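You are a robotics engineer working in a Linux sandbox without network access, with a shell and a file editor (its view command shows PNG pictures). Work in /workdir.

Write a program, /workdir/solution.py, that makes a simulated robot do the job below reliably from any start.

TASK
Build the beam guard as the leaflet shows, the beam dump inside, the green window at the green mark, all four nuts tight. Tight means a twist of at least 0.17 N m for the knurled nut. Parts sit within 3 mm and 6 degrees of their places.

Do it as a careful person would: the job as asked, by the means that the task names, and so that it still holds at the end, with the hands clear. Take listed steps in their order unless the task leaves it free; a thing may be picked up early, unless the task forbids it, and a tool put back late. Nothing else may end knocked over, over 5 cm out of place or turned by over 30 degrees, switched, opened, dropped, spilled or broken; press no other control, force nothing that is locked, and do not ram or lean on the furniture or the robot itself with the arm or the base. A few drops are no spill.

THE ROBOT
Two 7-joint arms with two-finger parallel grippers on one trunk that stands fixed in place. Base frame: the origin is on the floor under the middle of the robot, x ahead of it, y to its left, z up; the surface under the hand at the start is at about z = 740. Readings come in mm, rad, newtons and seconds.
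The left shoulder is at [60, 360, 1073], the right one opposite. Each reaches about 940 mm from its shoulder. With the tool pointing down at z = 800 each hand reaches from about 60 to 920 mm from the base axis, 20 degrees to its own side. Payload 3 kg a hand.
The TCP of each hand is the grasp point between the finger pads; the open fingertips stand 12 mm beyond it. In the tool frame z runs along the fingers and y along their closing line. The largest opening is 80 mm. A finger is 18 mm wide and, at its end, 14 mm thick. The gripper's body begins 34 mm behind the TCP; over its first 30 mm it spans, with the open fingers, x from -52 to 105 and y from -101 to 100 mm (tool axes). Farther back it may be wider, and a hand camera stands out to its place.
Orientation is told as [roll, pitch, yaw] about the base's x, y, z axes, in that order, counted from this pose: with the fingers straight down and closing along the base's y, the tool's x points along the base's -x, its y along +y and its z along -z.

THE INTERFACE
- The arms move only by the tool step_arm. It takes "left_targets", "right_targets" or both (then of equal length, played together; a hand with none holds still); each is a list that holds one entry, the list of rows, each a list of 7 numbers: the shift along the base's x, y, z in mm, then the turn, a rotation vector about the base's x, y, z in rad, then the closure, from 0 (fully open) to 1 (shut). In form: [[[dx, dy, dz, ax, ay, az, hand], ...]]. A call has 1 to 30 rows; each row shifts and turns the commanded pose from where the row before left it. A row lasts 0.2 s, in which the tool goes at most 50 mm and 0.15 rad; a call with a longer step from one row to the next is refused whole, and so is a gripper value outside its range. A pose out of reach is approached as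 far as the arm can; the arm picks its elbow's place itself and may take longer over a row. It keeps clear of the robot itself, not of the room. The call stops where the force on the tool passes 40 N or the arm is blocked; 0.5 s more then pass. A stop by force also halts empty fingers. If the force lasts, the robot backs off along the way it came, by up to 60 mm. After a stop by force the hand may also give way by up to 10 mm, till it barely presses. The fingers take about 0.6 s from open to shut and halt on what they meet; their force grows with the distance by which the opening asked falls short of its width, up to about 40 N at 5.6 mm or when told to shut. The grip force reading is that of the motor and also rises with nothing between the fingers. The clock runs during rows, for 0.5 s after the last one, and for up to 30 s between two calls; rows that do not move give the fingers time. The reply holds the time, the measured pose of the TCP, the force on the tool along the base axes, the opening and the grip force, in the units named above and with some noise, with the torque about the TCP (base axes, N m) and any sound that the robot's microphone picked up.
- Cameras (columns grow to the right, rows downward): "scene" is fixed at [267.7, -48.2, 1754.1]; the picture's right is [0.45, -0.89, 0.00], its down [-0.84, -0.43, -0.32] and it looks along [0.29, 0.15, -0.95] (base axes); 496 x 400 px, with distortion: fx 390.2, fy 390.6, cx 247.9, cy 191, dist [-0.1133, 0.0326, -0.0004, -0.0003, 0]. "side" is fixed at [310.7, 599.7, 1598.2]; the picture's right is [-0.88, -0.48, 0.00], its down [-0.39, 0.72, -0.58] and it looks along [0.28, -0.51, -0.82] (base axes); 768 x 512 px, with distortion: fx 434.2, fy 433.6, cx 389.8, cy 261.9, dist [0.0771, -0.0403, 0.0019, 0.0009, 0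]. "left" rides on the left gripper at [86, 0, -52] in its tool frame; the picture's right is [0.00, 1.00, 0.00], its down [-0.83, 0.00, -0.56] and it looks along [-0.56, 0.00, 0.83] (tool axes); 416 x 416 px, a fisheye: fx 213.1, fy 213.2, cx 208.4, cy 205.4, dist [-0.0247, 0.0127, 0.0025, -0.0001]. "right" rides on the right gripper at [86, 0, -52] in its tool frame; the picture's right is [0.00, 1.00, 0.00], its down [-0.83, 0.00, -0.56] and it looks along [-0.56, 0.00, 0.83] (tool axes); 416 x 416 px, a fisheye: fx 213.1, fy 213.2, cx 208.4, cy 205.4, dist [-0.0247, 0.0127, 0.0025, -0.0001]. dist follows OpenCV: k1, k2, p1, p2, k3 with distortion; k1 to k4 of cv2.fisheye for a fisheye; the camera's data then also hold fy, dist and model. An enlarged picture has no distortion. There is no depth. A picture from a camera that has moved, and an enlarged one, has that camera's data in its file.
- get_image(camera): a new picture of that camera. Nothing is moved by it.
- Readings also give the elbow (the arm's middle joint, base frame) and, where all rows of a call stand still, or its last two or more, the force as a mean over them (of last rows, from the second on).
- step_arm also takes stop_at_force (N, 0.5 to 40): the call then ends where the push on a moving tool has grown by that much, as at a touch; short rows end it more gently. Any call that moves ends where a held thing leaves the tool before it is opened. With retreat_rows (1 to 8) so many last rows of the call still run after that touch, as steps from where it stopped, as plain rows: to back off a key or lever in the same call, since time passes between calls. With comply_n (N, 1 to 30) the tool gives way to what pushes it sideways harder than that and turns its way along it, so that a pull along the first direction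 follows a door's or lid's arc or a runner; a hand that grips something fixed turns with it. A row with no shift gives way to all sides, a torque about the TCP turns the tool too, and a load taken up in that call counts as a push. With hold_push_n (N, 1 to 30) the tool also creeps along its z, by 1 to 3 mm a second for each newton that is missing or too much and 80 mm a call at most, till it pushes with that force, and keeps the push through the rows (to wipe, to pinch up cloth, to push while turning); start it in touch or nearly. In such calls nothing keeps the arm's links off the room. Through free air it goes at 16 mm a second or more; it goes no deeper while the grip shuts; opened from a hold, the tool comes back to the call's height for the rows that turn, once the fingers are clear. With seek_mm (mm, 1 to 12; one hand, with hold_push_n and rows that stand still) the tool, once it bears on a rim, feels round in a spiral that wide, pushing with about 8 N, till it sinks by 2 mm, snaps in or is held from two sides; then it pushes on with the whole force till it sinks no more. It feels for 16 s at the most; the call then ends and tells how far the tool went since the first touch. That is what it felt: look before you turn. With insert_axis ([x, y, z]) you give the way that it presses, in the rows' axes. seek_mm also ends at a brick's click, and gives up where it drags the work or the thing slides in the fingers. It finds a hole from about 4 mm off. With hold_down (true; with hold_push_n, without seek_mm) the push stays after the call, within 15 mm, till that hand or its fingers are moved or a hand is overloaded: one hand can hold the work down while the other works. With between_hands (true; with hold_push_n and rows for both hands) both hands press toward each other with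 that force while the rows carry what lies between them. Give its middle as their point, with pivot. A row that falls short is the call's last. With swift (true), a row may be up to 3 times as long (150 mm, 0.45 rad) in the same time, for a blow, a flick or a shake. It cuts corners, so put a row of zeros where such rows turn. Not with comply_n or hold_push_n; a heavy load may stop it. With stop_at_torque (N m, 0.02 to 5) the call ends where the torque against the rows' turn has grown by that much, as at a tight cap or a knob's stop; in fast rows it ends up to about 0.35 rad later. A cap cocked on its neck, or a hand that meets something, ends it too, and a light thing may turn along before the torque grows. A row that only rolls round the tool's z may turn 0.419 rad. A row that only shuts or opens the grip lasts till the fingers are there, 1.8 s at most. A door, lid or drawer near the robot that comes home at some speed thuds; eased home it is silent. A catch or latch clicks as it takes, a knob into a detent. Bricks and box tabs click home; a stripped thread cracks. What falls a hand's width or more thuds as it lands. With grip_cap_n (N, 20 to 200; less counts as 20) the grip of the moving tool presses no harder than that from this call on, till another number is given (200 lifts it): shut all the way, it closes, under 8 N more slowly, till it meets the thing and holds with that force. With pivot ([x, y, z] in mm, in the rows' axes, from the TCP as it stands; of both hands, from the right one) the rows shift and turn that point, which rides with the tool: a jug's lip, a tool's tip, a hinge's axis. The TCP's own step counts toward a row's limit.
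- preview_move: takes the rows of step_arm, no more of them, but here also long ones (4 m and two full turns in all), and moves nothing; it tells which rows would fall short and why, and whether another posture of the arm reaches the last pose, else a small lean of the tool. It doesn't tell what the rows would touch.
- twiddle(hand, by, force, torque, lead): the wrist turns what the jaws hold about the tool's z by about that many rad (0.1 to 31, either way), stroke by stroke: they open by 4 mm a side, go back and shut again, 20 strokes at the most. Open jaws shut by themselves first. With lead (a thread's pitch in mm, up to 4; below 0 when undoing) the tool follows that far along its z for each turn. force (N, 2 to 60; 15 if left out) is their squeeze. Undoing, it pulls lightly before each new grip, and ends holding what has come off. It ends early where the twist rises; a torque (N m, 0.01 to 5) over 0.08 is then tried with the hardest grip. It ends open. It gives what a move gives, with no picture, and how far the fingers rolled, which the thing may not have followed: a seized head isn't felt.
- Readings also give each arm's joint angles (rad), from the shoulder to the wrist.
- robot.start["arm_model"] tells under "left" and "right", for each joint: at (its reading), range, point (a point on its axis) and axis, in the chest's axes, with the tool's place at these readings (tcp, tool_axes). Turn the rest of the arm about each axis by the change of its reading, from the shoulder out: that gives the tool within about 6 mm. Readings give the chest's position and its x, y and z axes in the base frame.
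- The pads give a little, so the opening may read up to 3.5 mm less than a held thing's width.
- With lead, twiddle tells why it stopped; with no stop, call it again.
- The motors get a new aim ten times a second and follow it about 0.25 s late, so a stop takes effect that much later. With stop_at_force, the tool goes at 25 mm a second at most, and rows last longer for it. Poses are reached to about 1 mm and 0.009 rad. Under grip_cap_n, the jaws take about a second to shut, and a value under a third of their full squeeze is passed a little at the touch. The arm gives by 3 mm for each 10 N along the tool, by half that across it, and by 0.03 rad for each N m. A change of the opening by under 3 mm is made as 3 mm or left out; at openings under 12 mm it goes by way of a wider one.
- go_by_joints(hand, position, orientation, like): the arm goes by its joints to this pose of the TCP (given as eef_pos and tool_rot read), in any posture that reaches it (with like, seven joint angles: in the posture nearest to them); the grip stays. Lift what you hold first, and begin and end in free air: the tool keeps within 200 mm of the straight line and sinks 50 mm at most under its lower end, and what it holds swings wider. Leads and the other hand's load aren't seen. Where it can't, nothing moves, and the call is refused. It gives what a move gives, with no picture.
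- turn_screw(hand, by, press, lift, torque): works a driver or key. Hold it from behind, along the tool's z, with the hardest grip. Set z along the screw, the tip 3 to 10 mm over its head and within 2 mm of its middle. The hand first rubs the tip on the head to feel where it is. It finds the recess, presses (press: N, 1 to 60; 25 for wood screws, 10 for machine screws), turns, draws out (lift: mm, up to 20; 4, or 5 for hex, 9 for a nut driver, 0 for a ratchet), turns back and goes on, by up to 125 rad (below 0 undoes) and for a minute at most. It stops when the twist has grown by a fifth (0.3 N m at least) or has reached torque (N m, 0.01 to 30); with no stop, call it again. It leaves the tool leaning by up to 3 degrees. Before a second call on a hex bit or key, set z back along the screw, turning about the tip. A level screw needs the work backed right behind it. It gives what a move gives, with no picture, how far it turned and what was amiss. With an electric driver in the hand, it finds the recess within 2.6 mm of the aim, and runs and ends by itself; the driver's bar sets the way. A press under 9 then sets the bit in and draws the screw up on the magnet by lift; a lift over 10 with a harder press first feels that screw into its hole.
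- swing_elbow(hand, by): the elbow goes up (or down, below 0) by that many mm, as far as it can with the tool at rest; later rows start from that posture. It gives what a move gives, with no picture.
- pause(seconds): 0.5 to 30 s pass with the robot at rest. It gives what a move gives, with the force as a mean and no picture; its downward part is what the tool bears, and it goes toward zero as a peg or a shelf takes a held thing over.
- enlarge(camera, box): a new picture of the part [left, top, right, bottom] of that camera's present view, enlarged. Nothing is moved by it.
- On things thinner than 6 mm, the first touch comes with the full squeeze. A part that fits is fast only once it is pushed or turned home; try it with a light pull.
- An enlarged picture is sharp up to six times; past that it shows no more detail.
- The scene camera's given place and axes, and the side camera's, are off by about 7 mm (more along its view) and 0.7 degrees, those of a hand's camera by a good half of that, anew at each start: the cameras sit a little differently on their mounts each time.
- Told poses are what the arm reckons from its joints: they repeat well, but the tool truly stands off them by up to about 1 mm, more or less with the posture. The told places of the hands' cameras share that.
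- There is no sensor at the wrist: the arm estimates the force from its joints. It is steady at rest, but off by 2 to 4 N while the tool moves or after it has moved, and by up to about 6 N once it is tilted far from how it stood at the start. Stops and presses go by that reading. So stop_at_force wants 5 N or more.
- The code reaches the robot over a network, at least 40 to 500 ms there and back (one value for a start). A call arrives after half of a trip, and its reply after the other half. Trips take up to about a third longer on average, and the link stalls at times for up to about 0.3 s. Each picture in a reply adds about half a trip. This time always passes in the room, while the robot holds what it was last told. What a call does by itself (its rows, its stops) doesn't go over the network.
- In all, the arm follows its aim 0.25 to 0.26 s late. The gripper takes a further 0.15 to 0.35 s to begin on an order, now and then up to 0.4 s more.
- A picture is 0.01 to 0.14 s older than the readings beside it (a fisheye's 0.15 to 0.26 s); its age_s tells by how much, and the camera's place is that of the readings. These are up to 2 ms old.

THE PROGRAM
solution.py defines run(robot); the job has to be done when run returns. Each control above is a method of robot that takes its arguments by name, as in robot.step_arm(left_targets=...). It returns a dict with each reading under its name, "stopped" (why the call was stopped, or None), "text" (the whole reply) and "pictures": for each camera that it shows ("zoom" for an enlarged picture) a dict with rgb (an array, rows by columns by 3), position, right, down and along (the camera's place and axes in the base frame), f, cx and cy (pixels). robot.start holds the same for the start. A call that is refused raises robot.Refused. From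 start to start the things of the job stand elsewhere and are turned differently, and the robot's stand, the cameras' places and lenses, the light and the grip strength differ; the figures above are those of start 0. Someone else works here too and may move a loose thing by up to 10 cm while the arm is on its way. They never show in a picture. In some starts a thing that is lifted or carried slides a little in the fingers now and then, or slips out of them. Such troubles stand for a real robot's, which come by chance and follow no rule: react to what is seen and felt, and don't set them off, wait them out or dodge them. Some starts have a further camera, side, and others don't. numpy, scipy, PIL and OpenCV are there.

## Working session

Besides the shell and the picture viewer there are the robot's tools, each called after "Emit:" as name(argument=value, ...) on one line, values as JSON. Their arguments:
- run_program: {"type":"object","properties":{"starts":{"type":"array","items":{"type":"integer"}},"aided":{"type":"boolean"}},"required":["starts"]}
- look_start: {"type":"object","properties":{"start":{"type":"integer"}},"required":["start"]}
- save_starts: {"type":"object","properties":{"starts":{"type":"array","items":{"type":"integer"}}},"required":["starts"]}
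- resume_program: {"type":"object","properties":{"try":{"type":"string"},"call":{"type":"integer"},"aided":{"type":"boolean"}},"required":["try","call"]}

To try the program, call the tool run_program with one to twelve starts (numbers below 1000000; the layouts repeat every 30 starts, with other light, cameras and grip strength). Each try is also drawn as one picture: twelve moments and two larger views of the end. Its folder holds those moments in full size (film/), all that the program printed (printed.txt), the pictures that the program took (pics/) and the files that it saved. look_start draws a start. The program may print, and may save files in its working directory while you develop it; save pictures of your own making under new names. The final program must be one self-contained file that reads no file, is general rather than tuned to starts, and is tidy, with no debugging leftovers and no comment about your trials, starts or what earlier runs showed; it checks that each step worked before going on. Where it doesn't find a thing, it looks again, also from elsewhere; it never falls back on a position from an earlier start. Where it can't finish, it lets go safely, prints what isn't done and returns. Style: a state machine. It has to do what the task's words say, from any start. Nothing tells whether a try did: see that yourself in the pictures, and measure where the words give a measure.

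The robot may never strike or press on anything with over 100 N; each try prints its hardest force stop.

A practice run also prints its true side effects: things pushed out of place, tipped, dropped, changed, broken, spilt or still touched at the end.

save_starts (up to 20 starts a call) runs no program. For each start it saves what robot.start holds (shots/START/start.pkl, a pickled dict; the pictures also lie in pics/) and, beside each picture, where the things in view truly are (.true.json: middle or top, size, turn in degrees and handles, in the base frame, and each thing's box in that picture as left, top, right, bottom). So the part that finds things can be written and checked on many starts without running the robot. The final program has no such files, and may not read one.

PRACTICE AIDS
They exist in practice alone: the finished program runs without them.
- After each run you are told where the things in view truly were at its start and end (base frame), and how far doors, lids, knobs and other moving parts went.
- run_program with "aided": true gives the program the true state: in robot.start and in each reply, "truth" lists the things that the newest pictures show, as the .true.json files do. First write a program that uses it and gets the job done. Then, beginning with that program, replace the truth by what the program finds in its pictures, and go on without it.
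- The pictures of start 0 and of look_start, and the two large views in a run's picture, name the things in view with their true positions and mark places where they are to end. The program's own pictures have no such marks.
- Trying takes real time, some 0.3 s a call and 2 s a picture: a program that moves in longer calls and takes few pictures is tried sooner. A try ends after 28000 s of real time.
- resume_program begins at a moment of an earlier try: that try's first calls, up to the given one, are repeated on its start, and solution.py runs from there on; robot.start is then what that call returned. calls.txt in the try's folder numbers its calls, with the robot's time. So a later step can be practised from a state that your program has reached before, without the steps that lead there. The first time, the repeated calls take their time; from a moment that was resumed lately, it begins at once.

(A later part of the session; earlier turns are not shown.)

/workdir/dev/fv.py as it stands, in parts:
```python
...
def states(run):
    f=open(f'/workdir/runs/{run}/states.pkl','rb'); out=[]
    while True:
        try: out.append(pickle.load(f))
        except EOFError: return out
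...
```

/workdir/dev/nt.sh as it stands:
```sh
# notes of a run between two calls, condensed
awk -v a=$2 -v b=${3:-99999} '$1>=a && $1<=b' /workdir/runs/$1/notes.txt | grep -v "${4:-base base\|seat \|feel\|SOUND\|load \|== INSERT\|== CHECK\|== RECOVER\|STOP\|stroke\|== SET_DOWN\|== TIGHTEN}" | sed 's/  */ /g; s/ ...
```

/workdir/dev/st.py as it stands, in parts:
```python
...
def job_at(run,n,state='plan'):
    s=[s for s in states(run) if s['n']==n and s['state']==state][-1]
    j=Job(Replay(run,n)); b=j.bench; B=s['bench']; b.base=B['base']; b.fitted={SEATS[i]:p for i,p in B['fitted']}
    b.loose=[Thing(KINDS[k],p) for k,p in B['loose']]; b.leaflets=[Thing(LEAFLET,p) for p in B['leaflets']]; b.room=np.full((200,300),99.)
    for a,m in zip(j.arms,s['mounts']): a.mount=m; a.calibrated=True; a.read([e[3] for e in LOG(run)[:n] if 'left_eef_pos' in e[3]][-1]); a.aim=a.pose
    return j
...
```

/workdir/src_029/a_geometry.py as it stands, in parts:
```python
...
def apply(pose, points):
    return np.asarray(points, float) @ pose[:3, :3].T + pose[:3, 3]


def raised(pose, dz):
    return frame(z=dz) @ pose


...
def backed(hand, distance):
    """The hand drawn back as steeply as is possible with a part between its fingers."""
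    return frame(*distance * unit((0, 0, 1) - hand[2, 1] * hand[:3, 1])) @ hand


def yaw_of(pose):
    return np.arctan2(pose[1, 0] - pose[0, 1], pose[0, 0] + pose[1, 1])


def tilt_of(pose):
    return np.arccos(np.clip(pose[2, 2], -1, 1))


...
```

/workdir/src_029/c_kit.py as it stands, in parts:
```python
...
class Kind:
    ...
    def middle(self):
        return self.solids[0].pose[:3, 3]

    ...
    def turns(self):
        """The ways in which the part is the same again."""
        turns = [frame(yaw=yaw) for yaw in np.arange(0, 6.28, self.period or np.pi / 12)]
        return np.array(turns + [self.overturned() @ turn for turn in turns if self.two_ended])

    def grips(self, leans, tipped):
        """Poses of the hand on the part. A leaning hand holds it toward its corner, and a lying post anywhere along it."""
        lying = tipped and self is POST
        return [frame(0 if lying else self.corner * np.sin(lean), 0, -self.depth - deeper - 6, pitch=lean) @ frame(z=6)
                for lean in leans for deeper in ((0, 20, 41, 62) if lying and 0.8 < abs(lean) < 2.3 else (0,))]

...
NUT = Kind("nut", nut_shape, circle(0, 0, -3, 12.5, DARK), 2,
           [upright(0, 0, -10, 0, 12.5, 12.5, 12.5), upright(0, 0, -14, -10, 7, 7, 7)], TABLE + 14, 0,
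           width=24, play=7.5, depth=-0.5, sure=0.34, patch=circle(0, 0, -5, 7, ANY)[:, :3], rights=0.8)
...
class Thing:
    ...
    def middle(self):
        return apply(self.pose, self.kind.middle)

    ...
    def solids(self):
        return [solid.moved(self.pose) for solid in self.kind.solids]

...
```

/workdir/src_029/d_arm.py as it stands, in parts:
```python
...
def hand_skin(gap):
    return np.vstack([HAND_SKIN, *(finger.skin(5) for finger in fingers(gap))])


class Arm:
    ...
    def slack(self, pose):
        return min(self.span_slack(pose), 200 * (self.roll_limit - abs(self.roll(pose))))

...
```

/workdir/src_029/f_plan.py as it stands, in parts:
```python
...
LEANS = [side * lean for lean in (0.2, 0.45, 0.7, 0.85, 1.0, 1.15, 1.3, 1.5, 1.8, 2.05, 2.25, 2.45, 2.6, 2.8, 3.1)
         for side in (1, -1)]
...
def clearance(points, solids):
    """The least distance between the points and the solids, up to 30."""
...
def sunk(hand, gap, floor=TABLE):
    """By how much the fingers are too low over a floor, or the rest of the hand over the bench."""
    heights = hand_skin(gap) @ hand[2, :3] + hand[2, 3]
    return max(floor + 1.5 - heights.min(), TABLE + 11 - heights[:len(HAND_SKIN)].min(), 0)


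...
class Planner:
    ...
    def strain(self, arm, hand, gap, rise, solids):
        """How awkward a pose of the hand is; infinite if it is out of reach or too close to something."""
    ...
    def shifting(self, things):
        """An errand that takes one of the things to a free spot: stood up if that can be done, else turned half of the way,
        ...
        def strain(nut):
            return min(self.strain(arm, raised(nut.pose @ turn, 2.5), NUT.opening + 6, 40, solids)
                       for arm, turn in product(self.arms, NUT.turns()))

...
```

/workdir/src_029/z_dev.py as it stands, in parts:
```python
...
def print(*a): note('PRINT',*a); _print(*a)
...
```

Emit:
run_program(starts=[300,301,302,303,304,305,306,307,308,309,310,311])

```text
start 300: the program ran to its end; ended at 1803 s after 1022 calls; force stops 0; side effects: none; picture: runs/039_start300/film.png
truly, at the start (base frame, mm): guard base middle [590.0, 39.0, 809.0], turned -87.0 degrees; beam dump middle [663.0, 267.0, 758.0], turned -107.0 degrees; guard panel middle [660.0, -135.0, 798.0], turned -90.0 degrees; guard panel middle [534.0, -135.0, 798.0], turned -90.0 degrees; guard panel middle [618.0, -135.0, 798.0], turned -90.0 degrees; laser window middle [576.0, -135.0, 798.0], turned -90.0 degrees; slotted post middle [633.0, -252.0, 795.0], turned -58.0 degrees; slotted post middle [390.0, -141.0, 795.0], turned -40.0 degrees; slotted post middle [455.0, -65.0, 795.0], turned 148.0 degrees; slotted post middle [751.0, 254.0, 795.0], turned -40.0 degrees; guard roof middle [416.0, 331.0, 755.0], turned 18.0 degrees; knurled nut middle [337.0, 162.0, 747.0], turned -78.0 degrees; knurled nut middle [445.0, 121.0, 755.0], turned -97.0 degrees; knurled nut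 middle [363.0, 37.0, 747.0], turned 69.0 degrees; knurled nut middle [368.0, -51.0, 747.0], turned 153.0 degrees; end stop middle [567.0, -330.0, 767.0], turned 0.0 degrees
truly, at the end (base frame, mm): guard base middle [590.0, 38.0, 809.0], turned -87.0 degrees; beam dump middle [590.0, 39.0, 766.0], turned -43.0 degrees; guard panel middle [588.0, 101.0, 806.0], turned -177.0 degrees; guard panel middle [593.0, -24.0, 806.0], turned -177.0 degrees; guard panel middle [651.0, 42.0, 806.0], turned -87.0 degrees; laser window middle [529.0, 35.0, 806.0], turned -87.0 degrees; slotted post middle [532.0, -27.0, 804.0], turned -177.0 degrees; slotted post middle [525.0, 97.0, 804.0], turned 93.0 degrees; slotted post middle [655.0, -21.0, 804.0], turned 93.0 degrees; slotted post middle [649.0, 104.0, 804.0], turned 93.0 degrees; guard roof middle [590.0, 37.0, 874.0], turned 3.0 degrees; knurled nut middle [655.0, -20.0, 871.0], turned 118.0 degrees; knurled nut middle [648.0, 104.0, 871.0], turned 89.0 degrees; knurled nut middle [531.0, -27.0, 871.0], turned -47.0 degrees; knurled nut middle [525.0, 97.0, 871.0], turned 89.0 degrees; clamp bar middle [436.0, -600.0, 761.0], turned -90.0 degrees
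INSERT: the post has slipped out
The nut stops 9 mm over its place.
The beam guard is built and its nuts are tight.

start 301: the program ran to its end; ended at 1479 s after 976 calls; force stops 0; side effects: none; picture: runs/039_start301/film.png
truly, at the start (base frame, mm): guard base middle [506.0, -127.0, 809.0], turned -91.0 degrees; beam dump middle [631.0, 82.0, 758.0], turned 163.0 degrees; guard panel middle [632.0, -300.0, 798.0], turned -89.0 degrees; guard panel middle [506.0, -303.0, 798.0], turned -89.0 degrees; guard panel middle [590.0, -301.0, 798.0], turned -89.0 degrees; laser window middle [548.0, -302.0, 798.0], turned -89.0 degrees; slotted post middle [414.0, -382.0, 795.0], turned -10.0 degrees; slotted post middle [477.0, -458.0, 795.0], turned 121.0 degrees; slotted post middle [441.0, -285.0, 795.0], turned 16.0 degrees; slotted post middle [659.0, 4.0, 795.0], turned -173.0 degrees; guard roof middle [427.0, 93.0, 755.0], turned -52.0 degrees; knurled nut middle [381.0, -61.0, 747.0], turned -158.0 degrees; knurled nut middle [316.0, -58.0, 747.0], turned 151.0 degrees; knurled nut middle [289.0, -169.0, 747.0], turned 169.0 degrees; knurled nut middle [361.0, -312.0, 755.0], turned -9.0 degrees; nut board middle [357.0, -235.0, 747.0], turned -77.0 degrees
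truly, at the end (base frame, mm): guard base middle [506.0, -126.0, 809.0], turned -91.0 degrees; beam dump middle [507.0, -126.0, 766.0], turned 101.0 degrees; guard panel middle [508.0, -64.0, 806.0], turned -1.0 degrees; guard panel middle [569.0, -128.0, 806.0], turned -91.0 degrees; guard panel middle [507.0, -187.0, 806.0], turned 179.0 degrees; laser window middle [444.0, -126.0, 806.0], turned -91.0 degrees; slotted post middle [567.0, -189.0, 804.0], turned -2.0 degrees; slotted post middle [570.0, -65.0, 804.0], turned 90.0 degrees; slotted post middle [443.0, -186.0, 804.0], turned -1.0 degrees; slotted post middle [445.0, -63.0, 804.0], turned 178.0 degrees; guard roof middle [507.0, -126.0, 874.0], turned -91.0 degrees; knurled nut middle [567.0, -189.0, 871.0], turned -88.0 degrees; knurled nut middle [446.0, -63.0, 871.0], turned 88.0 degrees; knurled nut middle [570.0, -65.0, 871.0], turned 128.0 degrees; knurled nut middle [443.0, -187.0, 871.0], turned -92.0 degrees; vee block middle [463.0, -577.0, 762.0], turned 0.0 degrees
The nut is not where it was seen.
The beam guard is built and its nuts are tight.

start 302: the program ran to its end; ended at 2422 s after 1223 calls; force stops 0; side effects: none; picture: runs/039_start302/film.png
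truly, at the start (base frame, mm): guard base middle [546.0, 66.0, 809.0], turned -86.0 degrees; beam dump middle [596.0, 377.0, 758.0], turned 13.0 degrees; guard panel middle [617.0, -179.0, 798.0], turned -93.0 degrees; guard panel middle [491.0, -172.0, 798.0], turned -93.0 degrees; guard panel middle [575.0, -176.0, 798.0], turned -93.0 degrees; laser window middle [533.0, -174.0, 798.0], turned -93.0 degrees; slotted post middle [340.0, 47.0, 795.0], turned -19.0 degrees; slotted post middle [430.0, -171.0, 795.0], turned -29.0 degrees; slotted post middle [380.0, -51.0, 795.0], turned -4.0 degrees; slotted post middle [664.0, 276.0, 795.0], turned -102.0 degrees; guard roof middle [446.0, 297.0, 755.0], turned 91.0 degrees; knurled nut middle [426.0, 160.0, 751.0], turned -168.0 degrees; knurled nut middle [412.0, 91.0, 755.0], turned -90.0 degrees; knurled nut middle [412.0, 49.0, 755.0], turned -90.0 degrees; knurled nut middle [412.0, 7.0, 755.0], turned -90.0 degrees; panel rack middle [554.0, -175.0, 753.0], turned -93.0 degrees
truly, at the end (base frame, mm): guard base middle [546.0, 66.0, 809.0], turned -86.0 degrees; beam dump middle [547.0, 67.0, 766.0], turned -149.0 degrees; guard panel middle [552.0, 4.0, 806.0], turned -176.0 degrees; guard panel middle [608.0, 71.0, 806.0], turned -86.0 degrees; guard panel middle [544.0, 128.0, 806.0], turned -176.0 degrees; laser window middle [484.0, 63.0, 806.0], turned -86.0 degrees; slotted post middle [489.0, 0.0, 804.0], turned -176.0 degrees; slotted post middle [612.0, 9.0, 804.0], turned 3.0 degrees; slotted post middle [604.0, 133.0, 804.0], turned 4.0 degrees; slotted post middle [480.0, 124.0, 804.0], turned -86.0 degrees; guard roof middle [547.0, 66.0, 874.0], turned -176.0 degrees; knurled nut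 middle [625.0, 184.0, 747.0], turned -73.0 degrees; knurled nut middle [489.0, 0.0, 871.0], turned -169.0 degrees; knurled nut middle [604.0, 133.0, 871.0], turned 65.0 degrees; knurled nut middle [480.0, 124.0, 871.0], turned -73.0 degrees; clamp bar middle [436.0, -600.0, 761.0], turned -90.0 degrees
SET_DOWN: the nut has slipped out
PICK: the blue panel has slipped out
The roof is not where it was seen.
PLAN: no nut is to be had
PLAN: no nut is to be had
PLAN: no nut is to be had
PLAN: no nut is to be had
PLAN: no nut is to be had
PLAN: no nut is to be had
PLAN: no nut is to be had
PLAN: no nut is to be had
Not done: nut not fitted

start 303: the program ran to its end; ended at 1559 s after 985 calls; force stops 0; side effects: none; picture: runs/039_start303/film.png
truly, at the start (base frame, mm): guard base middle [634.0, -50.0, 809.0], turned -84.0 degrees; beam dump middle [648.0, 205.0, 758.0], turned 81.0 degrees; guard panel middle [729.0, -252.0, 798.0], turned -86.0 degrees; guard panel middle [603.0, -261.0, 798.0], turned -86.0 degrees; guard panel middle [687.0, -255.0, 798.0], turned -86.0 degrees; laser window middle [645.0, -258.0, 798.0], turned -86.0 degrees; slotted post middle [458.0, -290.0, 795.0], turned 85.0 degrees; slotted post middle [631.0, -363.0, 795.0], turned -74.0 degrees; slotted post middle [430.0, -155.0, 795.0], turned 20.0 degrees; slotted post middle [754.0, 302.0, 795.0], turned 3.0 degrees; guard roof middle [487.0, 202.0, 755.0], turned -49.0 degrees; knurled nut middle [390.0, 27.0, 747.0], turned -59.0 degrees; knurled nut middle [494.0, 0.0, 755.0], turned -97.0 degrees; knurled nut middle [387.0, -32.0, 747.0], turned 155.0 degrees; knurled nut middle [410.0, -103.0, 747.0], turned 160.0 degrees; panel rack middle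 [666.0, -256.0, 753.0], turned -86.0 degrees
truly, at the end (base frame, mm): guard base middle [633.0, -50.0, 809.0], turned -83.0 degrees; beam dump middle [633.0, -50.0, 766.0], turned 43.0 degrees; guard panel middle [696.0, -43.0, 806.0], turned -84.0 degrees; guard panel middle [641.0, -111.0, 806.0], turned -173.0 degrees; guard panel middle [627.0, 12.0, 806.0], turned -173.0 degrees; laser window middle [573.0, -57.0, 806.0], turned -83.0 degrees; slotted post middle [703.0, -104.0, 804.0], turned 7.0 degrees; slotted post middle [579.0, -118.0, 804.0], turned -84.0 degrees; slotted post middle [565.0, 5.0, 804.0], turned 97.0 degrees; slotted post middle [688.0, 19.0, 804.0], turned 8.0 degrees; guard roof middle [634.0, -50.0, 874.0], turned 97.0 degrees; knurled nut middle [702.0, -104.0, 871.0], turned -114.0 degrees; knurled nut middle [579.0, -118.0, 871.0], turned 137.0 degrees; knurled nut middle [688.0, 19.0, 871.0], turned 142.0 degrees; knurled nut middle [565.0, 5.0, 871.0], turned 98.0 degrees; spacer sleeve middle [440.0, -580.0, 761.0], turned -90.0 degrees
PICK: the post has slipped out
The beam guard is built and its nuts are tight.

start 304: the program ran to its end; ended at 1691 s after 916 calls; force stops 0; side effects: none; picture: runs/039_start304/film.png
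truly, at the start (base frame, mm): guard base middle [693.0, -34.0, 809.0], turned -68.0 degrees; beam dump middle [785.0, 123.0, 758.0], turned -101.0 degrees; guard panel middle [744.0, -241.0, 798.0], turned -92.0 degrees; guard panel middle [618.0, -238.0, 798.0], turned -92.0 degrees; guard panel middle [702.0, -240.0, 798.0], turned -92.0 degrees; laser window middle [660.0, -239.0, 798.0], turned -92.0 degrees; slotted post middle [457.0, -203.0, 795.0], turned -59.0 degrees; slotted post middle [518.0, -369.0, 795.0], turned 105.0 degrees; slotted post middle [731.0, -355.0, 795.0], turned 51.0 degrees; slotted post middle [759.0, 196.0, 795.0], turned 172.0 degrees; guard roof middle [583.0, 204.0, 755.0], turned -118.0 degrees; knurled nut middle [426.0, 140.0, 747.0], turned 123.0 degrees; knurled nut middle [462.0, 22.0, 747.0], turned 174.0 degrees; knurled nut middle [450.0, -62.0, 747.0], turned 124.0 degrees; knurled nut middle [543.0, -197.0, 747.0], turned -41.0 degrees; nut board middle [512.0, -30.0, 747.0], turned -90.0 degrees
truly, at the end (base frame, mm): guard base middle [693.0, -34.0, 809.0], turned -68.0 degrees; beam dump middle [693.0, -35.0, 766.0], turned 26.0 degrees; guard panel middle [750.0, -10.0, 806.0], turned -68.0 degrees; guard panel middle [717.0, -92.0, 806.0], turned -158.0 degrees; guard panel middle [669.0, 24.0, 806.0], turned -158.0 degrees; laser window middle [636.0, -58.0, 806.0], turned -67.0 degrees; slotted post middle [612.0, 0.0, 804.0], turned -67.0 degrees; slotted post middle [659.0, -115.0, 804.0], turned 22.0 degrees; slotted post middle [774.0, -68.0, 804.0], turned 23.0 degrees; slotted post middle [727.0, 47.0, 804.0], turned -68.0 degrees; guard roof middle [693.0, -34.0, 874.0], turned -68.0 degrees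; knurled nut middle [612.0, 0.0, 871.0], turned 25.0 degrees; knurled nut middle [774.0, -68.0, 871.0], turned 95.0 degrees; knurled nut middle [727.0, 47.0, 871.0], turned 121.0 degrees; knurled nut middle [659.0, -115.0, 871.0], turned 37.0 degrees; spacer sleeve middle [490.0, -580.0, 761.0], turned -90.0 degrees
The beam guard is built and its nuts are tight.

start 305: the program ran to its end; ended at 1757 s after 1024 calls; force stops 0; side effects: none; picture: runs/039_start305/film.png
truly, at the start (base frame, mm): guard base middle [616.0, -64.0, 809.0], turned -93.0 degrees; beam dump middle [701.0, 108.0, 758.0], turned 129.0 degrees; guard panel middle [702.0, -280.0, 798.0], turned -102.0 degrees; guard panel middle [578.0, -254.0, 798.0], turned -102.0 degrees; guard panel middle [661.0, -272.0, 798.0], turned -102.0 degrees; laser window middle [619.0, -263.0, 798.0], turned -102.0 degrees; slotted post middle [502.0, -412.0, 795.0], turned -85.0 degrees; slotted post middle [796.0, -371.0, 795.0], turned -75.0 degrees; slotted post middle [443.0, -293.0, 795.0], turned 157.0 degrees; slotted post middle [704.0, 189.0, 795.0], turned -120.0 degrees; guard roof middle [548.0, 159.0, 755.0], turned 86.0 degrees; knurled nut middle [461.0, 20.0, 755.0], turned 107.0 degrees; knurled nut middle [381.0, -181.0, 747.0], turned 52.0 degrees; knurled nut middle [440.0, -50.0, 755.0], turned 38.0 degrees; knurled nut middle [473.0, -165.0, 747.0], turned -69.0 degrees; nut board middle [455.0, -28.0, 747.0], turned -79.0 degrees
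truly, at the end (base frame, mm): guard base middle [615.0, -64.0, 809.0], turned -93.0 degrees; beam dump middle [615.0, -65.0, 766.0], turned -100.0 degrees; guard panel middle [619.0, -3.0, 806.0], turned 177.0 degrees; guard panel middle [612.0, -126.0, 806.0], turned 177.0 degrees; guard panel middle [677.0, -68.0, 806.0], turned -93.0 degrees; laser window middle [554.0, -61.0, 806.0], turned -93.0 degrees; slotted post middle [550.0, -123.0, 804.0], turned -94.0 degrees; slotted post middle [681.0, -6.0, 804.0], turned -3.0 degrees; slotted post middle [673.0, -130.0, 804.0], turned 176.0 degrees; slotted post middle [557.0, 1.0, 804.0], turned -3.0 degrees; guard roof middle [615.0, -65.0, 874.0], turned -3.0 degrees; knurled nut middle [681.0, -6.0, 871.0], turned 157.0 degrees; knurled nut middle [557.0, 1.0, 871.0], turned 19.0 degrees; knurled nut middle [674.0, -130.0, 871.0], turned 71.0 degrees; knurled nut middle [550.0, -123.0, 871.0], turned -51.0 degrees; spacer sleeve middle [440.0, -630.0, 761.0], turned -90.0 degrees
The nut stops 8 mm over its place.
The nut stops 10 mm over its place.
PICK: the fingers met something beside the nut
The beam guard is built and its nuts are tight.

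start 306: the program ran to its end; ended at 1908 s after 1073 calls; force stops 0; side effects: none; picture: runs/039_start306/film.png
truly, at the start (base frame, mm): guard base middle [615.0, 62.0, 809.0], turned 9.0 degrees; beam dump middle [616.0, 215.0, 758.0], turned -137.0 degrees; guard panel middle [696.0, -145.0, 798.0], turned -99.0 degrees; guard panel middle [571.0, -127.0, 798.0], turned -99.0 degrees; guard panel middle [654.0, -139.0, 798.0], turned -99.0 degrees; laser window middle [613.0, -133.0, 798.0], turned -99.0 degrees; slotted post middle [595.0, -258.0, 795.0], turned -123.0 degrees; slotted post middle [433.0, -142.0, 795.0], turned 0.0 degrees; slotted post middle [397.0, -57.0, 795.0], turned 75.0 degrees; slotted post middle [716.0, 230.0, 795.0], turned 54.0 degrees; guard roof middle [463.0, 367.0, 755.0], turned 104.0 degrees; knurled nut middle [434.0, 187.0, 747.0], turned -91.0 degrees; knurled nut middle [470.0, 8.0, 755.0], turned -98.0 degrees; knurled nut middle [433.0, 104.0, 747.0], turned 25.0 degrees; knurled nut middle [458.0, -75.0, 755.0], turned -98.0 degrees; end stop middle [617.0, -330.0, 767.0], turned 0.0 degrees
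truly, at the end (base frame, mm): guard base middle [615.0, 62.0, 809.0], turned 9.0 degrees; beam dump middle [615.0, 62.0, 766.0], turned -102.0 degrees; guard panel middle [607.0, 123.0, 806.0], turned 8.0 degrees; guard panel middle [554.0, 51.0, 806.0], turned -81.0 degrees; guard panel middle [677.0, 73.0, 806.0], turned -81.0 degrees; laser window middle [627.0, 1.0, 806.0], turned 9.0 degrees; slotted post middle [563.0, -9.0, 804.0], turned -171.0 degrees; slotted post middle [667.0, 132.0, 804.0], turned 9.0 degrees; slotted post middle [544.0, 114.0, 804.0], turned 99.0 degrees; slotted post middle [686.0, 10.0, 804.0], turned 99.0 degrees; guard roof middle [615.0, 62.0, 874.0], turned 99.0 degrees; knurled nut middle [563.0, -9.0, 871.0], turned -164.0 degrees; knurled nut middle [686.0, 10.0, 871.0], turned 38.0 degrees; knurled nut middle [544.0, 114.0, 871.0], turned -85.0 degrees; knurled nut middle [667.0, 133.0, 871.0], turned -148.0 degrees; thick washer middle [440.0, -560.0, 757.0], turned -90.0 degrees
The beam dump is not where it was seen.
INSERT: the roof has slipped out
The beam guard is built and its nuts are tight.

start 307: the program ran to its end; ended at 1973 s after 1059 calls; force stops 0; side effects: none; picture: runs/039_start307/film.png
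truly, at the start (base frame, mm): guard base middle [581.0, -114.0, 809.0], turned -90.0 degrees; beam dump middle [627.0, 50.0, 758.0], turned 37.0 degrees; guard panel middle [610.0, -285.0, 798.0], turned -90.0 degrees; guard panel middle [484.0, -285.0, 798.0], turned -90.0 degrees; guard panel middle [568.0, -285.0, 798.0], turned -90.0 degrees; laser window middle [526.0, -285.0, 798.0], turned -90.0 degrees; slotted post middle [396.0, -303.0, 795.0], turned 173.0 degrees; slotted post middle [431.0, -6.0, 795.0], turned 41.0 degrees; slotted post middle [454.0, -401.0, 795.0], turned 44.0 degrees; slotted post middle [556.0, 18.0, 795.0], turned -114.0 degrees; guard roof middle [439.0, 165.0, 755.0], turned -70.0 degrees; knurled nut middle [288.0, 12.0, 747.0], turned -32.0 degrees; knurled nut middle [309.0, -46.0, 747.0], turned 165.0 degrees; knurled nut middle [370.0, -240.0, 756.0], turned 177.0 degrees; knurled nut middle [443.0, -105.0, 747.0], turned -92.0 degrees; end stop middle [517.0, -480.0, 767.0], turned 0.0 degrees
truly, at the end (base frame, mm): guard base middle [581.0, -114.0, 809.0], turned -90.0 degrees; beam dump middle [580.0, -113.0, 766.0], turned 53.0 degrees; guard panel middle [580.0, -51.0, 806.0], turned -180.0 degrees; guard panel middle [582.0, -175.0, 806.0], turned -179.0 degrees; guard panel middle [643.0, -112.0, 806.0], turned -89.0 degrees; laser window middle [518.0, -113.0, 806.0], turned -90.0 degrees; slotted post middle [519.0, -176.0, 804.0], turned -178.0 degrees; slotted post middle [519.0, -52.0, 804.0], turned 91.0 degrees; slotted post middle [643.0, -175.0, 804.0], turned 0.0 degrees; slotted post middle [642.0, -52.0, 804.0], turned 0.0 degrees; guard roof middle [580.0, -114.0, 874.0], turned -180.0 degrees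; knurled nut middle [519.0, -176.0, 871.0], turned -155.0 degrees; knurled nut middle [518.0, -52.0, 871.0], turned -9.0 degrees; knurled nut middle [642.0, -51.0, 871.0], turned -162.0 degrees; knurled nut middle [643.0, -175.0, 871.0], turned -46.0 degrees; vee block middle [463.0, -569.0, 762.0], turned 0.0 degrees
PICK: the post has slipped out
PICK: the nut has slipped out
The nut is not where it was seen.
The nut is not where it was seen.
The beam guard is built and its nuts are tight.

start 308: the program ran to its end; ended at 1728 s after 1003 calls; force stops 0; side effects: none; picture: runs/039_start308/film.png
truly, at the start (base frame, mm): guard base middle [653.0, 9.0, 809.0], turned 15.0 degrees; beam dump middle [670.0, 167.0, 758.0], turned -116.0 degrees; guard panel middle [720.0, -211.0, 798.0], turned -88.0 degrees; guard panel middle [595.0, -216.0, 798.0], turned -88.0 degrees; guard panel middle [679.0, -213.0, 798.0], turned -88.0 degrees; laser window middle [637.0, -214.0, 798.0], turned -88.0 degrees; slotted post middle [402.0, 174.0, 795.0], turned -147.0 degrees; slotted post middle [530.0, -185.0, 795.0], turned -19.0 degrees; slotted post middle [450.0, -192.0, 795.0], turned 5.0 degrees; slotted post middle [742.0, 287.0, 795.0], turned -56.0 degrees; guard roof middle [483.0, 335.0, 755.0], turned -76.0 degrees; knurled nut middle [483.0, 183.0, 747.0], turned -2.0 degrees; knurled nut middle [382.0, 44.0, 747.0], turned -77.0 degrees; knurled nut middle [512.0, -50.0, 747.0], turned 76.0 degrees; knurled nut middle [401.0, -79.0, 747.0], turned -23.0 degrees; panel rack middle [658.0, -214.0, 753.0], turned -88.0 degrees
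truly, at the end (base frame, mm): guard base middle [652.0, 8.0, 809.0], turned 15.0 degrees; beam dump middle [652.0, 9.0, 766.0], turned 4.0 degrees; guard panel middle [636.0, 69.0, 806.0], turned 15.0 degrees; guard panel middle [592.0, -7.0, 806.0], turned -75.0 degrees; guard panel middle [712.0, 25.0, 806.0], turned -75.0 degrees; laser window middle [668.0, -51.0, 806.0], turned -165.0 degrees; slotted post middle [608.0, -67.0, 804.0], turned -165.0 degrees; slotted post middle [728.0, -35.0, 804.0], turned 14.0 degrees; slotted post middle [696.0, 85.0, 804.0], turned -75.0 degrees; slotted post middle [576.0, 52.0, 804.0], turned -75.0 degrees; guard roof middle [652.0, 9.0, 874.0], turned -165.0 degrees; knurled nut middle [608.0, -68.0, 871.0], turned 168.0 degrees; knurled nut middle [696.0, 85.0, 871.0], turned 14.0 degrees; knurled nut middle [728.0, -35.0, 871.0], turned -56.0 degrees; knurled nut middle [576.0, 52.0, 871.0], turned 2.0 degrees; spacer sleeve middle [440.0, -570.0, 761.0], turned -90.0 degrees
The nut stops 8 mm over its place.
The beam guard is built and its nuts are tight.

start 309: the program ran to its end; ended at 1570 s after 983 calls; force stops 0; side effects: none; picture: runs/039_start309/film.png
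truly, at the start (base frame, mm): guard base middle [523.0, 103.0, 809.0], turned -88.0 degrees; beam dump middle [622.0, 293.0, 758.0], turned 160.0 degrees; guard panel middle [554.0, -107.0, 798.0], turned -70.0 degrees; guard panel middle [436.0, -151.0, 798.0], turned -70.0 degrees; guard panel middle [514.0, -121.0, 798.0], turned -70.0 degrees; laser window middle [475.0, -136.0, 798.0], turned -70.0 degrees; slotted post middle [340.0, -116.0, 795.0], turned -103.0 degrees; slotted post middle [654.0, -22.0, 795.0], turned -169.0 degrees; slotted post middle [704.0, -218.0, 795.0], turned 67.0 degrees; slotted post middle [729.0, 337.0, 795.0], turned 9.0 degrees; guard roof middle [455.0, 332.0, 755.0], turned 9.0 degrees; knurled nut middle [304.0, 32.0, 747.0], turned -92.0 degrees; knurled nut middle [363.0, 133.0, 750.0], turned 3.0 degrees; knurled nut middle [390.0, 13.0, 755.0], turned 33.0 degrees; knurled nut middle [337.0, -55.0, 747.0], turned 110.0 degrees; end stop middle [517.0, -330.0, 767.0], turned 0.0 degrees
truly, at the end (base frame, mm): guard base middle [522.0, 103.0, 809.0], turned -88.0 degrees; beam dump middle [523.0, 103.0, 766.0], turned 28.0 degrees; guard panel middle [520.0, 166.0, 806.0], turned 2.0 degrees; guard panel middle [525.0, 42.0, 806.0], turned 3.0 degrees; guard panel middle [584.0, 105.0, 806.0], turned -88.0 degrees; laser window middle [461.0, 101.0, 806.0], turned -88.0 degrees; slotted post middle [586.0, 44.0, 804.0], turned -88.0 degrees; slotted post middle [582.0, 168.0, 804.0], turned -87.0 degrees; slotted post middle [458.0, 163.0, 804.0], turned 3.0 degrees; slotted post middle [463.0, 39.0, 804.0], turned 91.0 degrees; guard roof middle [523.0, 103.0, 874.0], turned 3.0 degrees; knurled nut middle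 [458.0, 163.0, 871.0], turned -124.0 degrees; knurled nut middle [586.0, 44.0, 871.0], turned -122.0 degrees; knurled nut middle [581.0, 168.0, 871.0], turned 132.0 degrees; knurled nut middle [463.0, 39.0, 871.0], turned 54.0 degrees; clamp bar middle [386.0, -600.0, 761.0], turned -90.0 degrees
The beam guard is built and its nuts are tight.

start 310: the program ran to its end; ended at 1469 s after 939 calls; force stops 0; side effects: none; picture: runs/039_start310/film.png
truly, at the start (base frame, mm): guard base middle [652.0, 0.0, 809.0], turned -171.0 degrees; beam dump middle [743.0, 232.0, 758.0], turned 20.0 degrees; guard panel middle [723.0, -208.0, 798.0], turned -78.0 degrees; guard panel middle [599.0, -234.0, 798.0], turned -78.0 degrees; guard panel middle [681.0, -216.0, 798.0], turned -78.0 degrees; laser window middle [640.0, -225.0, 798.0], turned -78.0 degrees; slotted post middle [387.0, -155.0, 795.0], turned -67.0 degrees; slotted post middle [505.0, -240.0, 795.0], turned 46.0 degrees; slotted post middle [441.0, -238.0, 795.0], turned 130.0 degrees; slotted post middle [663.0, 246.0, 795.0], turned -162.0 degrees; guard roof middle [501.0, 270.0, 755.0], turned 27.0 degrees; knurled nut middle [500.0, 48.0, 747.0], turned -56.0 degrees; knurled nut middle [515.0, 106.0, 747.0], turned -179.0 degrees; knurled nut middle [460.0, -114.0, 747.0], turned -11.0 degrees; knurled nut middle [489.0, -171.0, 747.0], turned 162.0 degrees; end stop middle [617.0, -380.0, 767.0], turned 0.0 degrees
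truly, at the end (base frame, mm): guard base middle [652.0, 0.0, 809.0], turned -171.0 degrees; beam dump middle [652.0, 0.0, 766.0], turned -151.0 degrees; guard panel middle [661.0, -62.0, 806.0], turned -171.0 degrees; guard panel middle [591.0, -10.0, 806.0], turned -81.0 degrees; guard panel middle [713.0, 9.0, 806.0], turned -81.0 degrees; laser window middle [642.0, 62.0, 806.0], turned -171.0 degrees; slotted post middle [600.0, -71.0, 804.0], turned -81.0 degrees; slotted post middle [723.0, -51.0, 804.0], turned 9.0 degrees; slotted post middle [703.0, 71.0, 804.0], turned -172.0 degrees; slotted post middle [581.0, 52.0, 804.0], turned -170.0 degrees; guard roof middle [652.0, 0.0, 874.0], turned 9.0 degrees; knurled nut middle [723.0, -51.0, 871.0], turned -84.0 degrees; knurled nut middle [703.0, 71.0, 871.0], turned -158.0 degrees; knurled nut middle [581.0, 52.0, 871.0], turned 6.0 degrees; knurled nut middle [600.0, -71.0, 871.0], turned 91.0 degrees; spacer sleeve middle [440.0, -570.0, 761.0], turned -90.0 degrees
INSERT: the post has slipped out
The beam guard is built and its nuts are tight.

start 311: the program ran to its end; ended at 2081 s after 1332 calls; force stops 0; side effects: none; picture: runs/039_start311/film.png
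truly, at the start (base frame, mm): guard base middle [546.0, -30.0, 809.0], turned 38.0 degrees; beam dump middle [533.0, 265.0, 758.0], turned -99.0 degrees; guard panel middle [614.0, -236.0, 798.0], turned -88.0 degrees; guard panel middle [488.0, -241.0, 798.0], turned -88.0 degrees; guard panel middle [572.0, -238.0, 798.0], turned -88.0 degrees; laser window middle [530.0, -239.0, 798.0], turned -88.0 degrees; slotted post middle [385.0, -316.0, 795.0], turned 103.0 degrees; slotted post middle [413.0, -243.0, 795.0], turned 155.0 degrees; slotted post middle [278.0, -108.0, 795.0], turned -126.0 degrees; slotted post middle [536.0, 165.0, 795.0], turned -10.0 degrees; guard roof middle [370.0, 224.0, 755.0], turned 73.0 degrees; knurled nut middle [285.0, -21.0, 747.0], turned -161.0 degrees; knurled nut middle [390.0, 11.0, 755.0], turned -31.0 degrees; knurled nut middle [402.0, -57.0, 752.0], turned 91.0 degrees; knurled nut middle [342.0, -191.0, 747.0], turned -104.0 degrees; end stop middle [517.0, -430.0, 767.0], turned 0.0 degrees
truly, at the end (base frame, mm): guard base middle [545.0, -29.0, 809.0], turned 37.0 degrees; beam dump middle [546.0, -30.0, 766.0], turned -31.0 degrees; guard panel middle [496.0, -67.0, 806.0], turned -53.0 degrees; guard panel middle [594.0, 8.0, 806.0], turned 128.0 degrees; guard panel middle [508.0, 20.0, 806.0], turned -143.0 degrees; laser window middle [584.0, -78.0, 806.0], turned -142.0 degrees; slotted post middle [632.0, -41.0, 804.0], turned -52.0 degrees; slotted post middle [534.0, -116.0, 804.0], turned 128.0 degrees; slotted post middle [557.0, 57.0, 804.0], turned -143.0 degrees; slotted post middle [459.0, -18.0, 804.0], turned -52.0 degrees; guard roof middle [546.0, -30.0, 874.0], turned 37.0 degrees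; knurled nut middle [557.0, 58.0, 871.0], turned -156.0 degrees; knurled nut middle [632.0, -41.0, 871.0], turned -128.0 degrees; knurled nut middle [533.0, -116.0, 871.0], turned -144.0 degrees; knurled nut middle [458.0, -18.0, 871.0], turned 124.0 degrees; spacer sleeve middle [340.0, -580.0, 761.0], turned -90.0 degrees
The nut stops 7 mm over its place.
The nut stops 8 mm over its place.
The nut stops 8 mm over its place.
The nut is not where it was seen.
solution.py:1275: UserWarning: Gimbal lock detected. Setting third angle to zero since it is not possible to uniquely determine all angles.
  state = getattr(self, state.name.lower())()
PICK: the hand met something on its way down
PICK: the hand met something on its way down
PICK: the hand met something on its way down
PICK: the hand met something on its way down
PICK: the hand met something on its way down
The beam guard is built and its nuts are tight.
```

```bash
cd /workdir; W=175 sh dev/nt.sh 039_start302 0 130 | head -40; echo ...; grep -n "PRINT" runs/039_start302/notes.txt | head -5
```

```text
0 0 odds {}
0 0 == SURVEY
32 48 mount left [-0.28 2.98 11.97 -0 0 -0] [546 66 754 -0 0 -86]
44 73 mount right [1.12 -1.17 -2.36 0 0 0] [546 66 754 -0 0 -86]
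44 73 parts post[340 46 851 0] post[380 -51 851 0] post[663 276 851 0] post[430 -170 851 0] anel[617 -179 850 0] anel[575 -176 850 0] anel[492 -171 849 0] ndow[533 -174 850 0]
44 73 == PICK nut left [412.04 91.02 763.07 0 -0 -120 ] -> [350 -280 757 0 0 180] strain 5.7
51 120 loose nut 0.81 [412.27 91.15 762 -0 -0 ]
56 131 loose nut 0.78 [412.17 91. 762 0 0]
70 156 == PICK nut right [426.08 166.09 755.1 -14 42 69] -> [330 180 757 0 0 -150] strain 10.3
78 174 loose nut 0.68 [425.55 165.72 754 52 92]
84 188 loose nut 0.71 [425.32 166.29 753 52 93]
91 203 PRINT SET_DOWN: the nut has slipped out
96 215 == SEARCH
117 233 hunt 0.11 0.09 20s
117 233 strays nut
117 233 == SEARCH
...
22:91 203 PRINT SET_DOWN: the nut has slipped out
125:400 745 PRINT PICK: the blue panel has slipped out
159:513 960 PRINT The roof is not where it was seen.
247:887 1651 PRINT PLAN: no nut is to be had
254:935 1759 PRINT PLAN: no nut is to be had
```

```bash
cd /workdir; W=190 sh dev/nt.sh 039_start302 760 | grep -v "hunt" | head -70
```

```text
772 1442 == PICK nut left [412.08 49.06 763.1 -0 0 -0 ] -> [604 130 882 -0 -0 -161] strain 10.3
782 1475 loose nut 0.76 [412.2 48.27 761 0 -0 ]
788 1486 loose nut 0.81 [412.17 48.17 762 0 -0 ]
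887 1651 PRINT PLAN: no nut is to be had
892 1692 == SURVEY
912 1706 parts nut[625 184 741 0] leaf [841. -595. 1.] [823 -7 9] [840 659 -1]
912 1706 == SEARCH
935 1759 strays nut [625. 184. 745.][-180 0 -176]
935 1759 PRINT PLAN: no nut is to be had
939 1799 == SURVEY
959 1814 parts nut[625 184 741 0] leaf [841. -595. 1.] [823 -7 9] [840 659 -1]
959 1814 == SEARCH
982 1866 strays nut [625. 184. 745.][180 0 -158] [630 88 771][180 86 -176] [646 28 753][180 77 -176]
982 1866 PRINT PLAN: no nut is to be had
986 1906 == SURVEY
1006 1921 parts nut[625 184 741 0] leaf [841. -595. 1.] [823 -7 9] [840 659 -1]
1006 1921 == SEARCH
1029 1973 strays nut [625. 184. 745.][-180 0 -156] [636 34 783][-180 81 -176]
1029 1973 PRINT PLAN: no nut is to be had
1033 2013 == SURVEY
1053 2027 parts nut[625 184 741 0] leaf [841. -595. 1.] [823 -7 9] [840 659 -1]
1053 2027 == SEARCH
1076 2079 strays nut [625. 184. 744.][-180 0 -172] [641 78 751][-180 63 -176]
1076 2079 PRINT PLAN: no nut is to be had
1080 2119 == SURVEY
1100 2134 parts nut[625 184 741 0] leaf [841. -595. 1.] [823 -7 9] [840 659 -1]
1100 2134 == SEARCH
1123 2186 strays nut [625. 184. 745.][180 0 170] [634 37 769][-180 80 -176]
1123 2186 PRINT PLAN: no nut is to be had
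1127 2226 == SURVEY
1147 2240 parts nut[625 184 741 0] leaf [841. -595. 1.] [823 -7 9] [840 659 -1]
1147 2240 == SEARCH
1170 2293 strays nut [625. 184. 746.][-180 0 -162]
1170 2293 PRINT PLAN: no nut is to be had
1174 2333 == SURVEY
1194 2347 parts nut[625 184 753 0] leaf [841. -595. 1.] [823 -7 9] [840 659 -1]
1194 2347 == SEARCH
1217 2380 strays nut [625. 184. 745.][-180 0 -169]
1217 2380 PRINT PLAN: no nut is to be had
1223 2422 PRINT Not done: nut not fitted
```

```bash
cd /workdir; W=230 sh dev/nt.sh 039_start302 110 260 | head -50; grep "== PICK nut" runs/039_start302/notes.txt | cut -c1-170 | sed 's/  */ /g'; cat dev/st.py
```

```text
117 233 hunt 0.11 0.09 20s
117 233 strays nut
117 233 == SEARCH
139 276 hunt 0.82 18s
139 276 strays nut [625. 184. 745.][180 0 24]
139 276 == PICK beam dump left [595.66 377.94 775.58 -0 -0 75 ] -> [546 66 784 -0 0 -86] strain 10.5
146 313 loose dump 0.96 [596. 378.19 775 -0 -0 ]
152 324 loose dump 0.97 [595.77 378.07 775 -0 -0 ]
175 358 == PICK post right [340.07 46.4 850.83 -0 0 161] -> [488 0 859 0 0 3] strain 4.5
184 384 loose post 0.91 [339.61 46.55 849 -0 70]
188 389 loose post 0.88 [339.53 46.57 850 -0 70]
209 425 == PICK post left [379.81 -50.62 850.87 0 0 -3] -> [603 132 858 0 0 3 ] strain 4.5
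218 446 loose post 0.85 [380.02 -50.78 849 -0 -3]
222 451 loose post 0.93 [379.71 -50.55 850 -0 -3]
245 487 == PICK post left [663.38 276.35 850.68 0 0 -12] -> [480 123 858 0 0 3] strain 4.5
250 496 loose post 0.87 [663.5 276.34 850 0 77]
256 504 loose post 0.86 [663.36 276.23 850 0 77]
44 73 == PICK nut left [ 412.04 91.02 763.07 0. -0. -120. ] -> [ 350. -280. 757. 0. 0. 180.] strain 5.7
70 156 == PICK nut right [426.08 166.09 755.1 -14.38 42.82 69.96] -> [ 330. 180. 757. 0. 0. -150.] strain 10.3
566 1065 == PICK nut left [ 350. -280. 754. 0. 0. 180.] -> [ 488.58 0.63 884.68 -0. -0. -161.12] strain 3.3
667 1254 == PICK nut right [412.18 6.97 762.87 -0. -0. 45. ] -> [480.22 124.13 883.16 0. -0. 109.1 ] strain 9.1
772 1442 == PICK nut left [412.08 49.06 763.1 -0. 0. -0. ] -> [ 604.35 130.67 882.72 -0. -0. -161.06] strain 10.3
from rp import *
def job_at(run,n,state='plan'):
    s=[s for s in states(run) if s['n']==n and s['state']==state][-1]
    j=Job(Replay(run,n)); b=j.bench; B=s['bench']; b.base=B['base']; b.fitted={SEATS[i]:p for i,p in B['fitted']}
    b.loose=[Thing(KINDS[k],p) for k,p in B['loose']]; b.leaflets=[Thing(LEAFLET,p) for p in B['leaflets']]; b.room=np.full((200,300),99.)
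    for a,m in zip(j.arms,s['mounts']): a.mount=m; a.calibrated=True; a.read([e[3] for e in LOG(run)[:n] if 'left_eef_pos' in e[3]][-1]); a.aim=a.pose
    return j
def surveys(run):
    """stitched views of each survey: list of (call, views)"""
    L=LOG(run); out=[]
    for s in states(run):
        if s['state']=='survey':
            ns=[i for i in range(s['n']+1,min(s['n']+45,len(L)+1)) if L[i-1][1]=='enlarge' and L[i-1][0]=='survey'][:16]
            if len(ns)<16: continue
            M=dict(zip(('left','right'),states(run)[-1]['mounts']))
            out.append((s['n'],[stitch([view(run,n) for n in ns[i:i+4]],M[L[ns[i]-1][2]['camera']]) for i in range(0,16,4)]))
    return out
def crop(v,c,r,size=300,im=None):
    u=v.project(np.array([c],float))[0]; k=r*v.f/norm(v.eye-c); im=rgb(v) if im is None else im
    M=np.array([[size/2/k,0,size/2-u[0]*size/2/k],[0,size/2/k,size/2-u[1]*size/2/k]]); return cv2.warpAffine(im,M,(size,size),flags=cv2.INTER_CUBIC)
def looks(run,kinds=('survey','search')):
    """(state record, four stitched views) of each survey and search"""
    L=LOG(run); out=[]; ST=states(run)
    for s,nx in zip(ST,ST[1:]):
        if s['state'] in kinds:
            ns=[i for i in range(s['n']+1,nx['n']+1) if L[i-1][1]=='enlarge'][:16]
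            M=dict(zip(('left','right'),ST[-1]['mounts']))
            if len(ns)==16: out.append((s,nx,lambda ns=ns,M=M:[stitch([view(run,n) for n in ns[i:i+4]],M[L[ns[i]-1][2]['camera']]) for i in range(0,16,4)]))
    return out
def bench_of(s):
    b=Bench(); B=s['bench']; b.base=B['base']; b.fitted={SEATS[i]:p for i,p in B['fitted']}
    b.loose=[Thing(KINDS[k],p) for k,p in B['loose']]; b.leaflets=[Thing(LEAFLET,p) for p in B['leaflets']]; b.room=np.full((200,300),99.) if B['room'] is None else B['room'].astype(float)
    return b
def raw(run,n):
    """the view with its uncompressed picture"""
    import os
    v=view(run,n); c=[]
    for k in range(max(n-30,0),n+90):
        f=f'/workdir/runs/{run}/pics/{k:03d}_zoom.png'
        if os.path.exists(f) and (im:=cv2.imread(f)).shape==v.log.shape:
            l=np.log(im[...,::-1].astype(np.float32)+12); c.append((np.abs(l-v.log).mean(),k,l))
    d,k,v.log=min(c,key=lambda x:x[0]); assert d<.08,(d,k); return v
```

```bash
cd /workdir; python3 - <<'E'
import cv2,numpy as np,glob
f=sorted(glob.glob('runs/039_start302/film/*'))
ims=[cv2.imread(f[i]) for i in (0,3,len(f)-1)]
cv2.imwrite('tmp/a.png',np.hstack([cv2.resize(i[:300,120:520],None,fx=1.4,fy=1.4) for i in ims]))
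E
```

```text
(no output)
```

View /workdir/tmp/a.png

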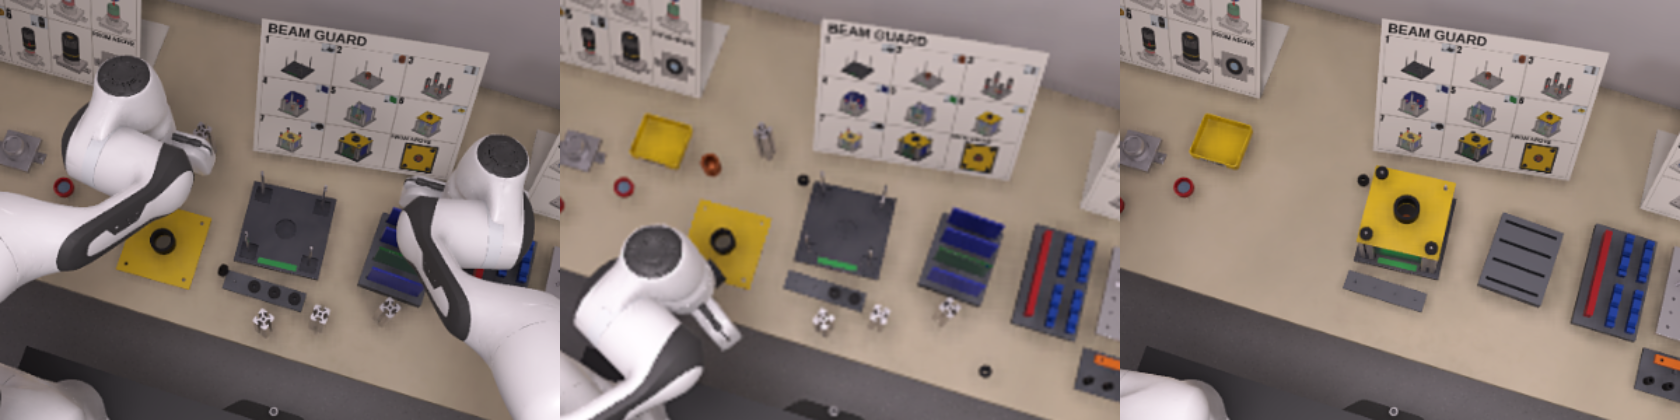

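```bash
cd /workdir/dev; cat > t60.py <<'E'
from st import *
run='039_start302'
for s in states(run):
    if s['state']=='plan' and s['n'] in (139,175,209,245,887,935) or (s['state']=='plan' and 270<s['n']<290):
        j=job_at(run,s['n']); b=j.bench; b.room=s['bench']['room'].astype(float); P=j.planner
        nut=[t for t in b.loose if t.kind is NUT and norm(t.middle[:2]-(625,184))<10]
        if not nut: print(s['n'],'none'); continue
        nut=nut[0]; solids=b.solids([nut]); out=[]
        for arm,grip in product(j.arms,NUT.grips([0,*LEANS],True)):
            if clearance(apply(grip,hand_skin(NUT.opening)),NUT.solids)<1: continue
            for o in nut.pose@NUT.turns():
                h=o@grip
                if tilt_of(h)>1.15: continue
                h=raised(h,min(sunk(h,NUT.opening),7))
                out.append((round(clearance(apply(h,hand_skin(NUT.opening)),solids),1),arm.side,round(np.degrees(tilt_of(h))),round(np.degrees(yaw_of(h))),round(min(arm.slack(h),arm.slack(backed(h,45)))),round(sunk(h,NUT.opening),1),round(P.strain(arm,h,NUT.opening,45,solids),1)))
        out=[o for o in out if o[5]<.6]
        print(s['n'],nut.pose[:3,3].round(),len(b.fitted),[tuple(map(str,o)) for o in sorted(out,reverse=True)[:4]],sum(o[6]<99 for o in out),P.shifting([nut]) is not None)
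E
python3 t60.py 2>&1 | sed "s/'//g" | cut -c1-260
```

```text
139 [625. 184. 740.] 0 [(3.3, right, 2, 39, -8, 0.0, inf), (3.3, left, 2, 39, 163, 0.0, inf), (2.0, right, 2, -141, -8, 0.0, inf), (2.0, left, 2, -141, 186, 0.0, inf)] 0 False
175 [625. 184. 740.] 1 [(3.3, right, 2, 39, -8, 0.0, inf), (3.3, left, 2, 39, 163, 0.0, inf), (2.1, right, 2, -141, -8, 0.0, inf), (2.1, left, 2, -141, 186, 0.0, inf)] 0 False
209 [625. 184. 740.] 2 [(3.1, right, 2, 39, -8, 0.0, inf), (3.1, left, 2, 39, 163, 0.0, inf), (2.0, right, 2, -141, -8, 0.0, inf), (2.0, left, 2, -141, 186, 0.0, inf)] 0 False
245 [625. 184. 740.] 3 [(-3.0, right, 31, 174, 51, 0.0, inf), (-3.0, right, 31, 159, 31, 0.0, inf), (-3.0, right, 31, 144, 7, 0.0, inf), (-3.0, right, 31, 129, -20, 0.0, inf)] 0 False
279 [625. 184. 740.] 4 [(2.4, right, 20, 114, -27, 0.0, inf), (2.4, left, 20, 114, -82, 0.0, inf), (2.3, right, 31, 114, -47, 0.0, inf), (2.3, left, 31, 114, -70, 0.0, inf)] 0 False
887 [625. 184. 740.] 13 [(2.6, right, 20, 114, -27, 0.0, inf), (2.6, left, 20, 114, -82, 0.0, inf), (1.2, right, 31, 114, -47, 0.0, inf), (1.2, left, 31, 114, -70, 0.0, inf)] 0 False
935 [625. 184. 740.] 13 [(0.0, right, 31, 124, -29, 0.0, inf), (0.0, right, 31, 19, -108, 0.0, inf), (0.0, right, 31, 4, -92, 0.0, inf), (0.0, right, 20, 19, -66, 0.0, inf)] 0 False
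```

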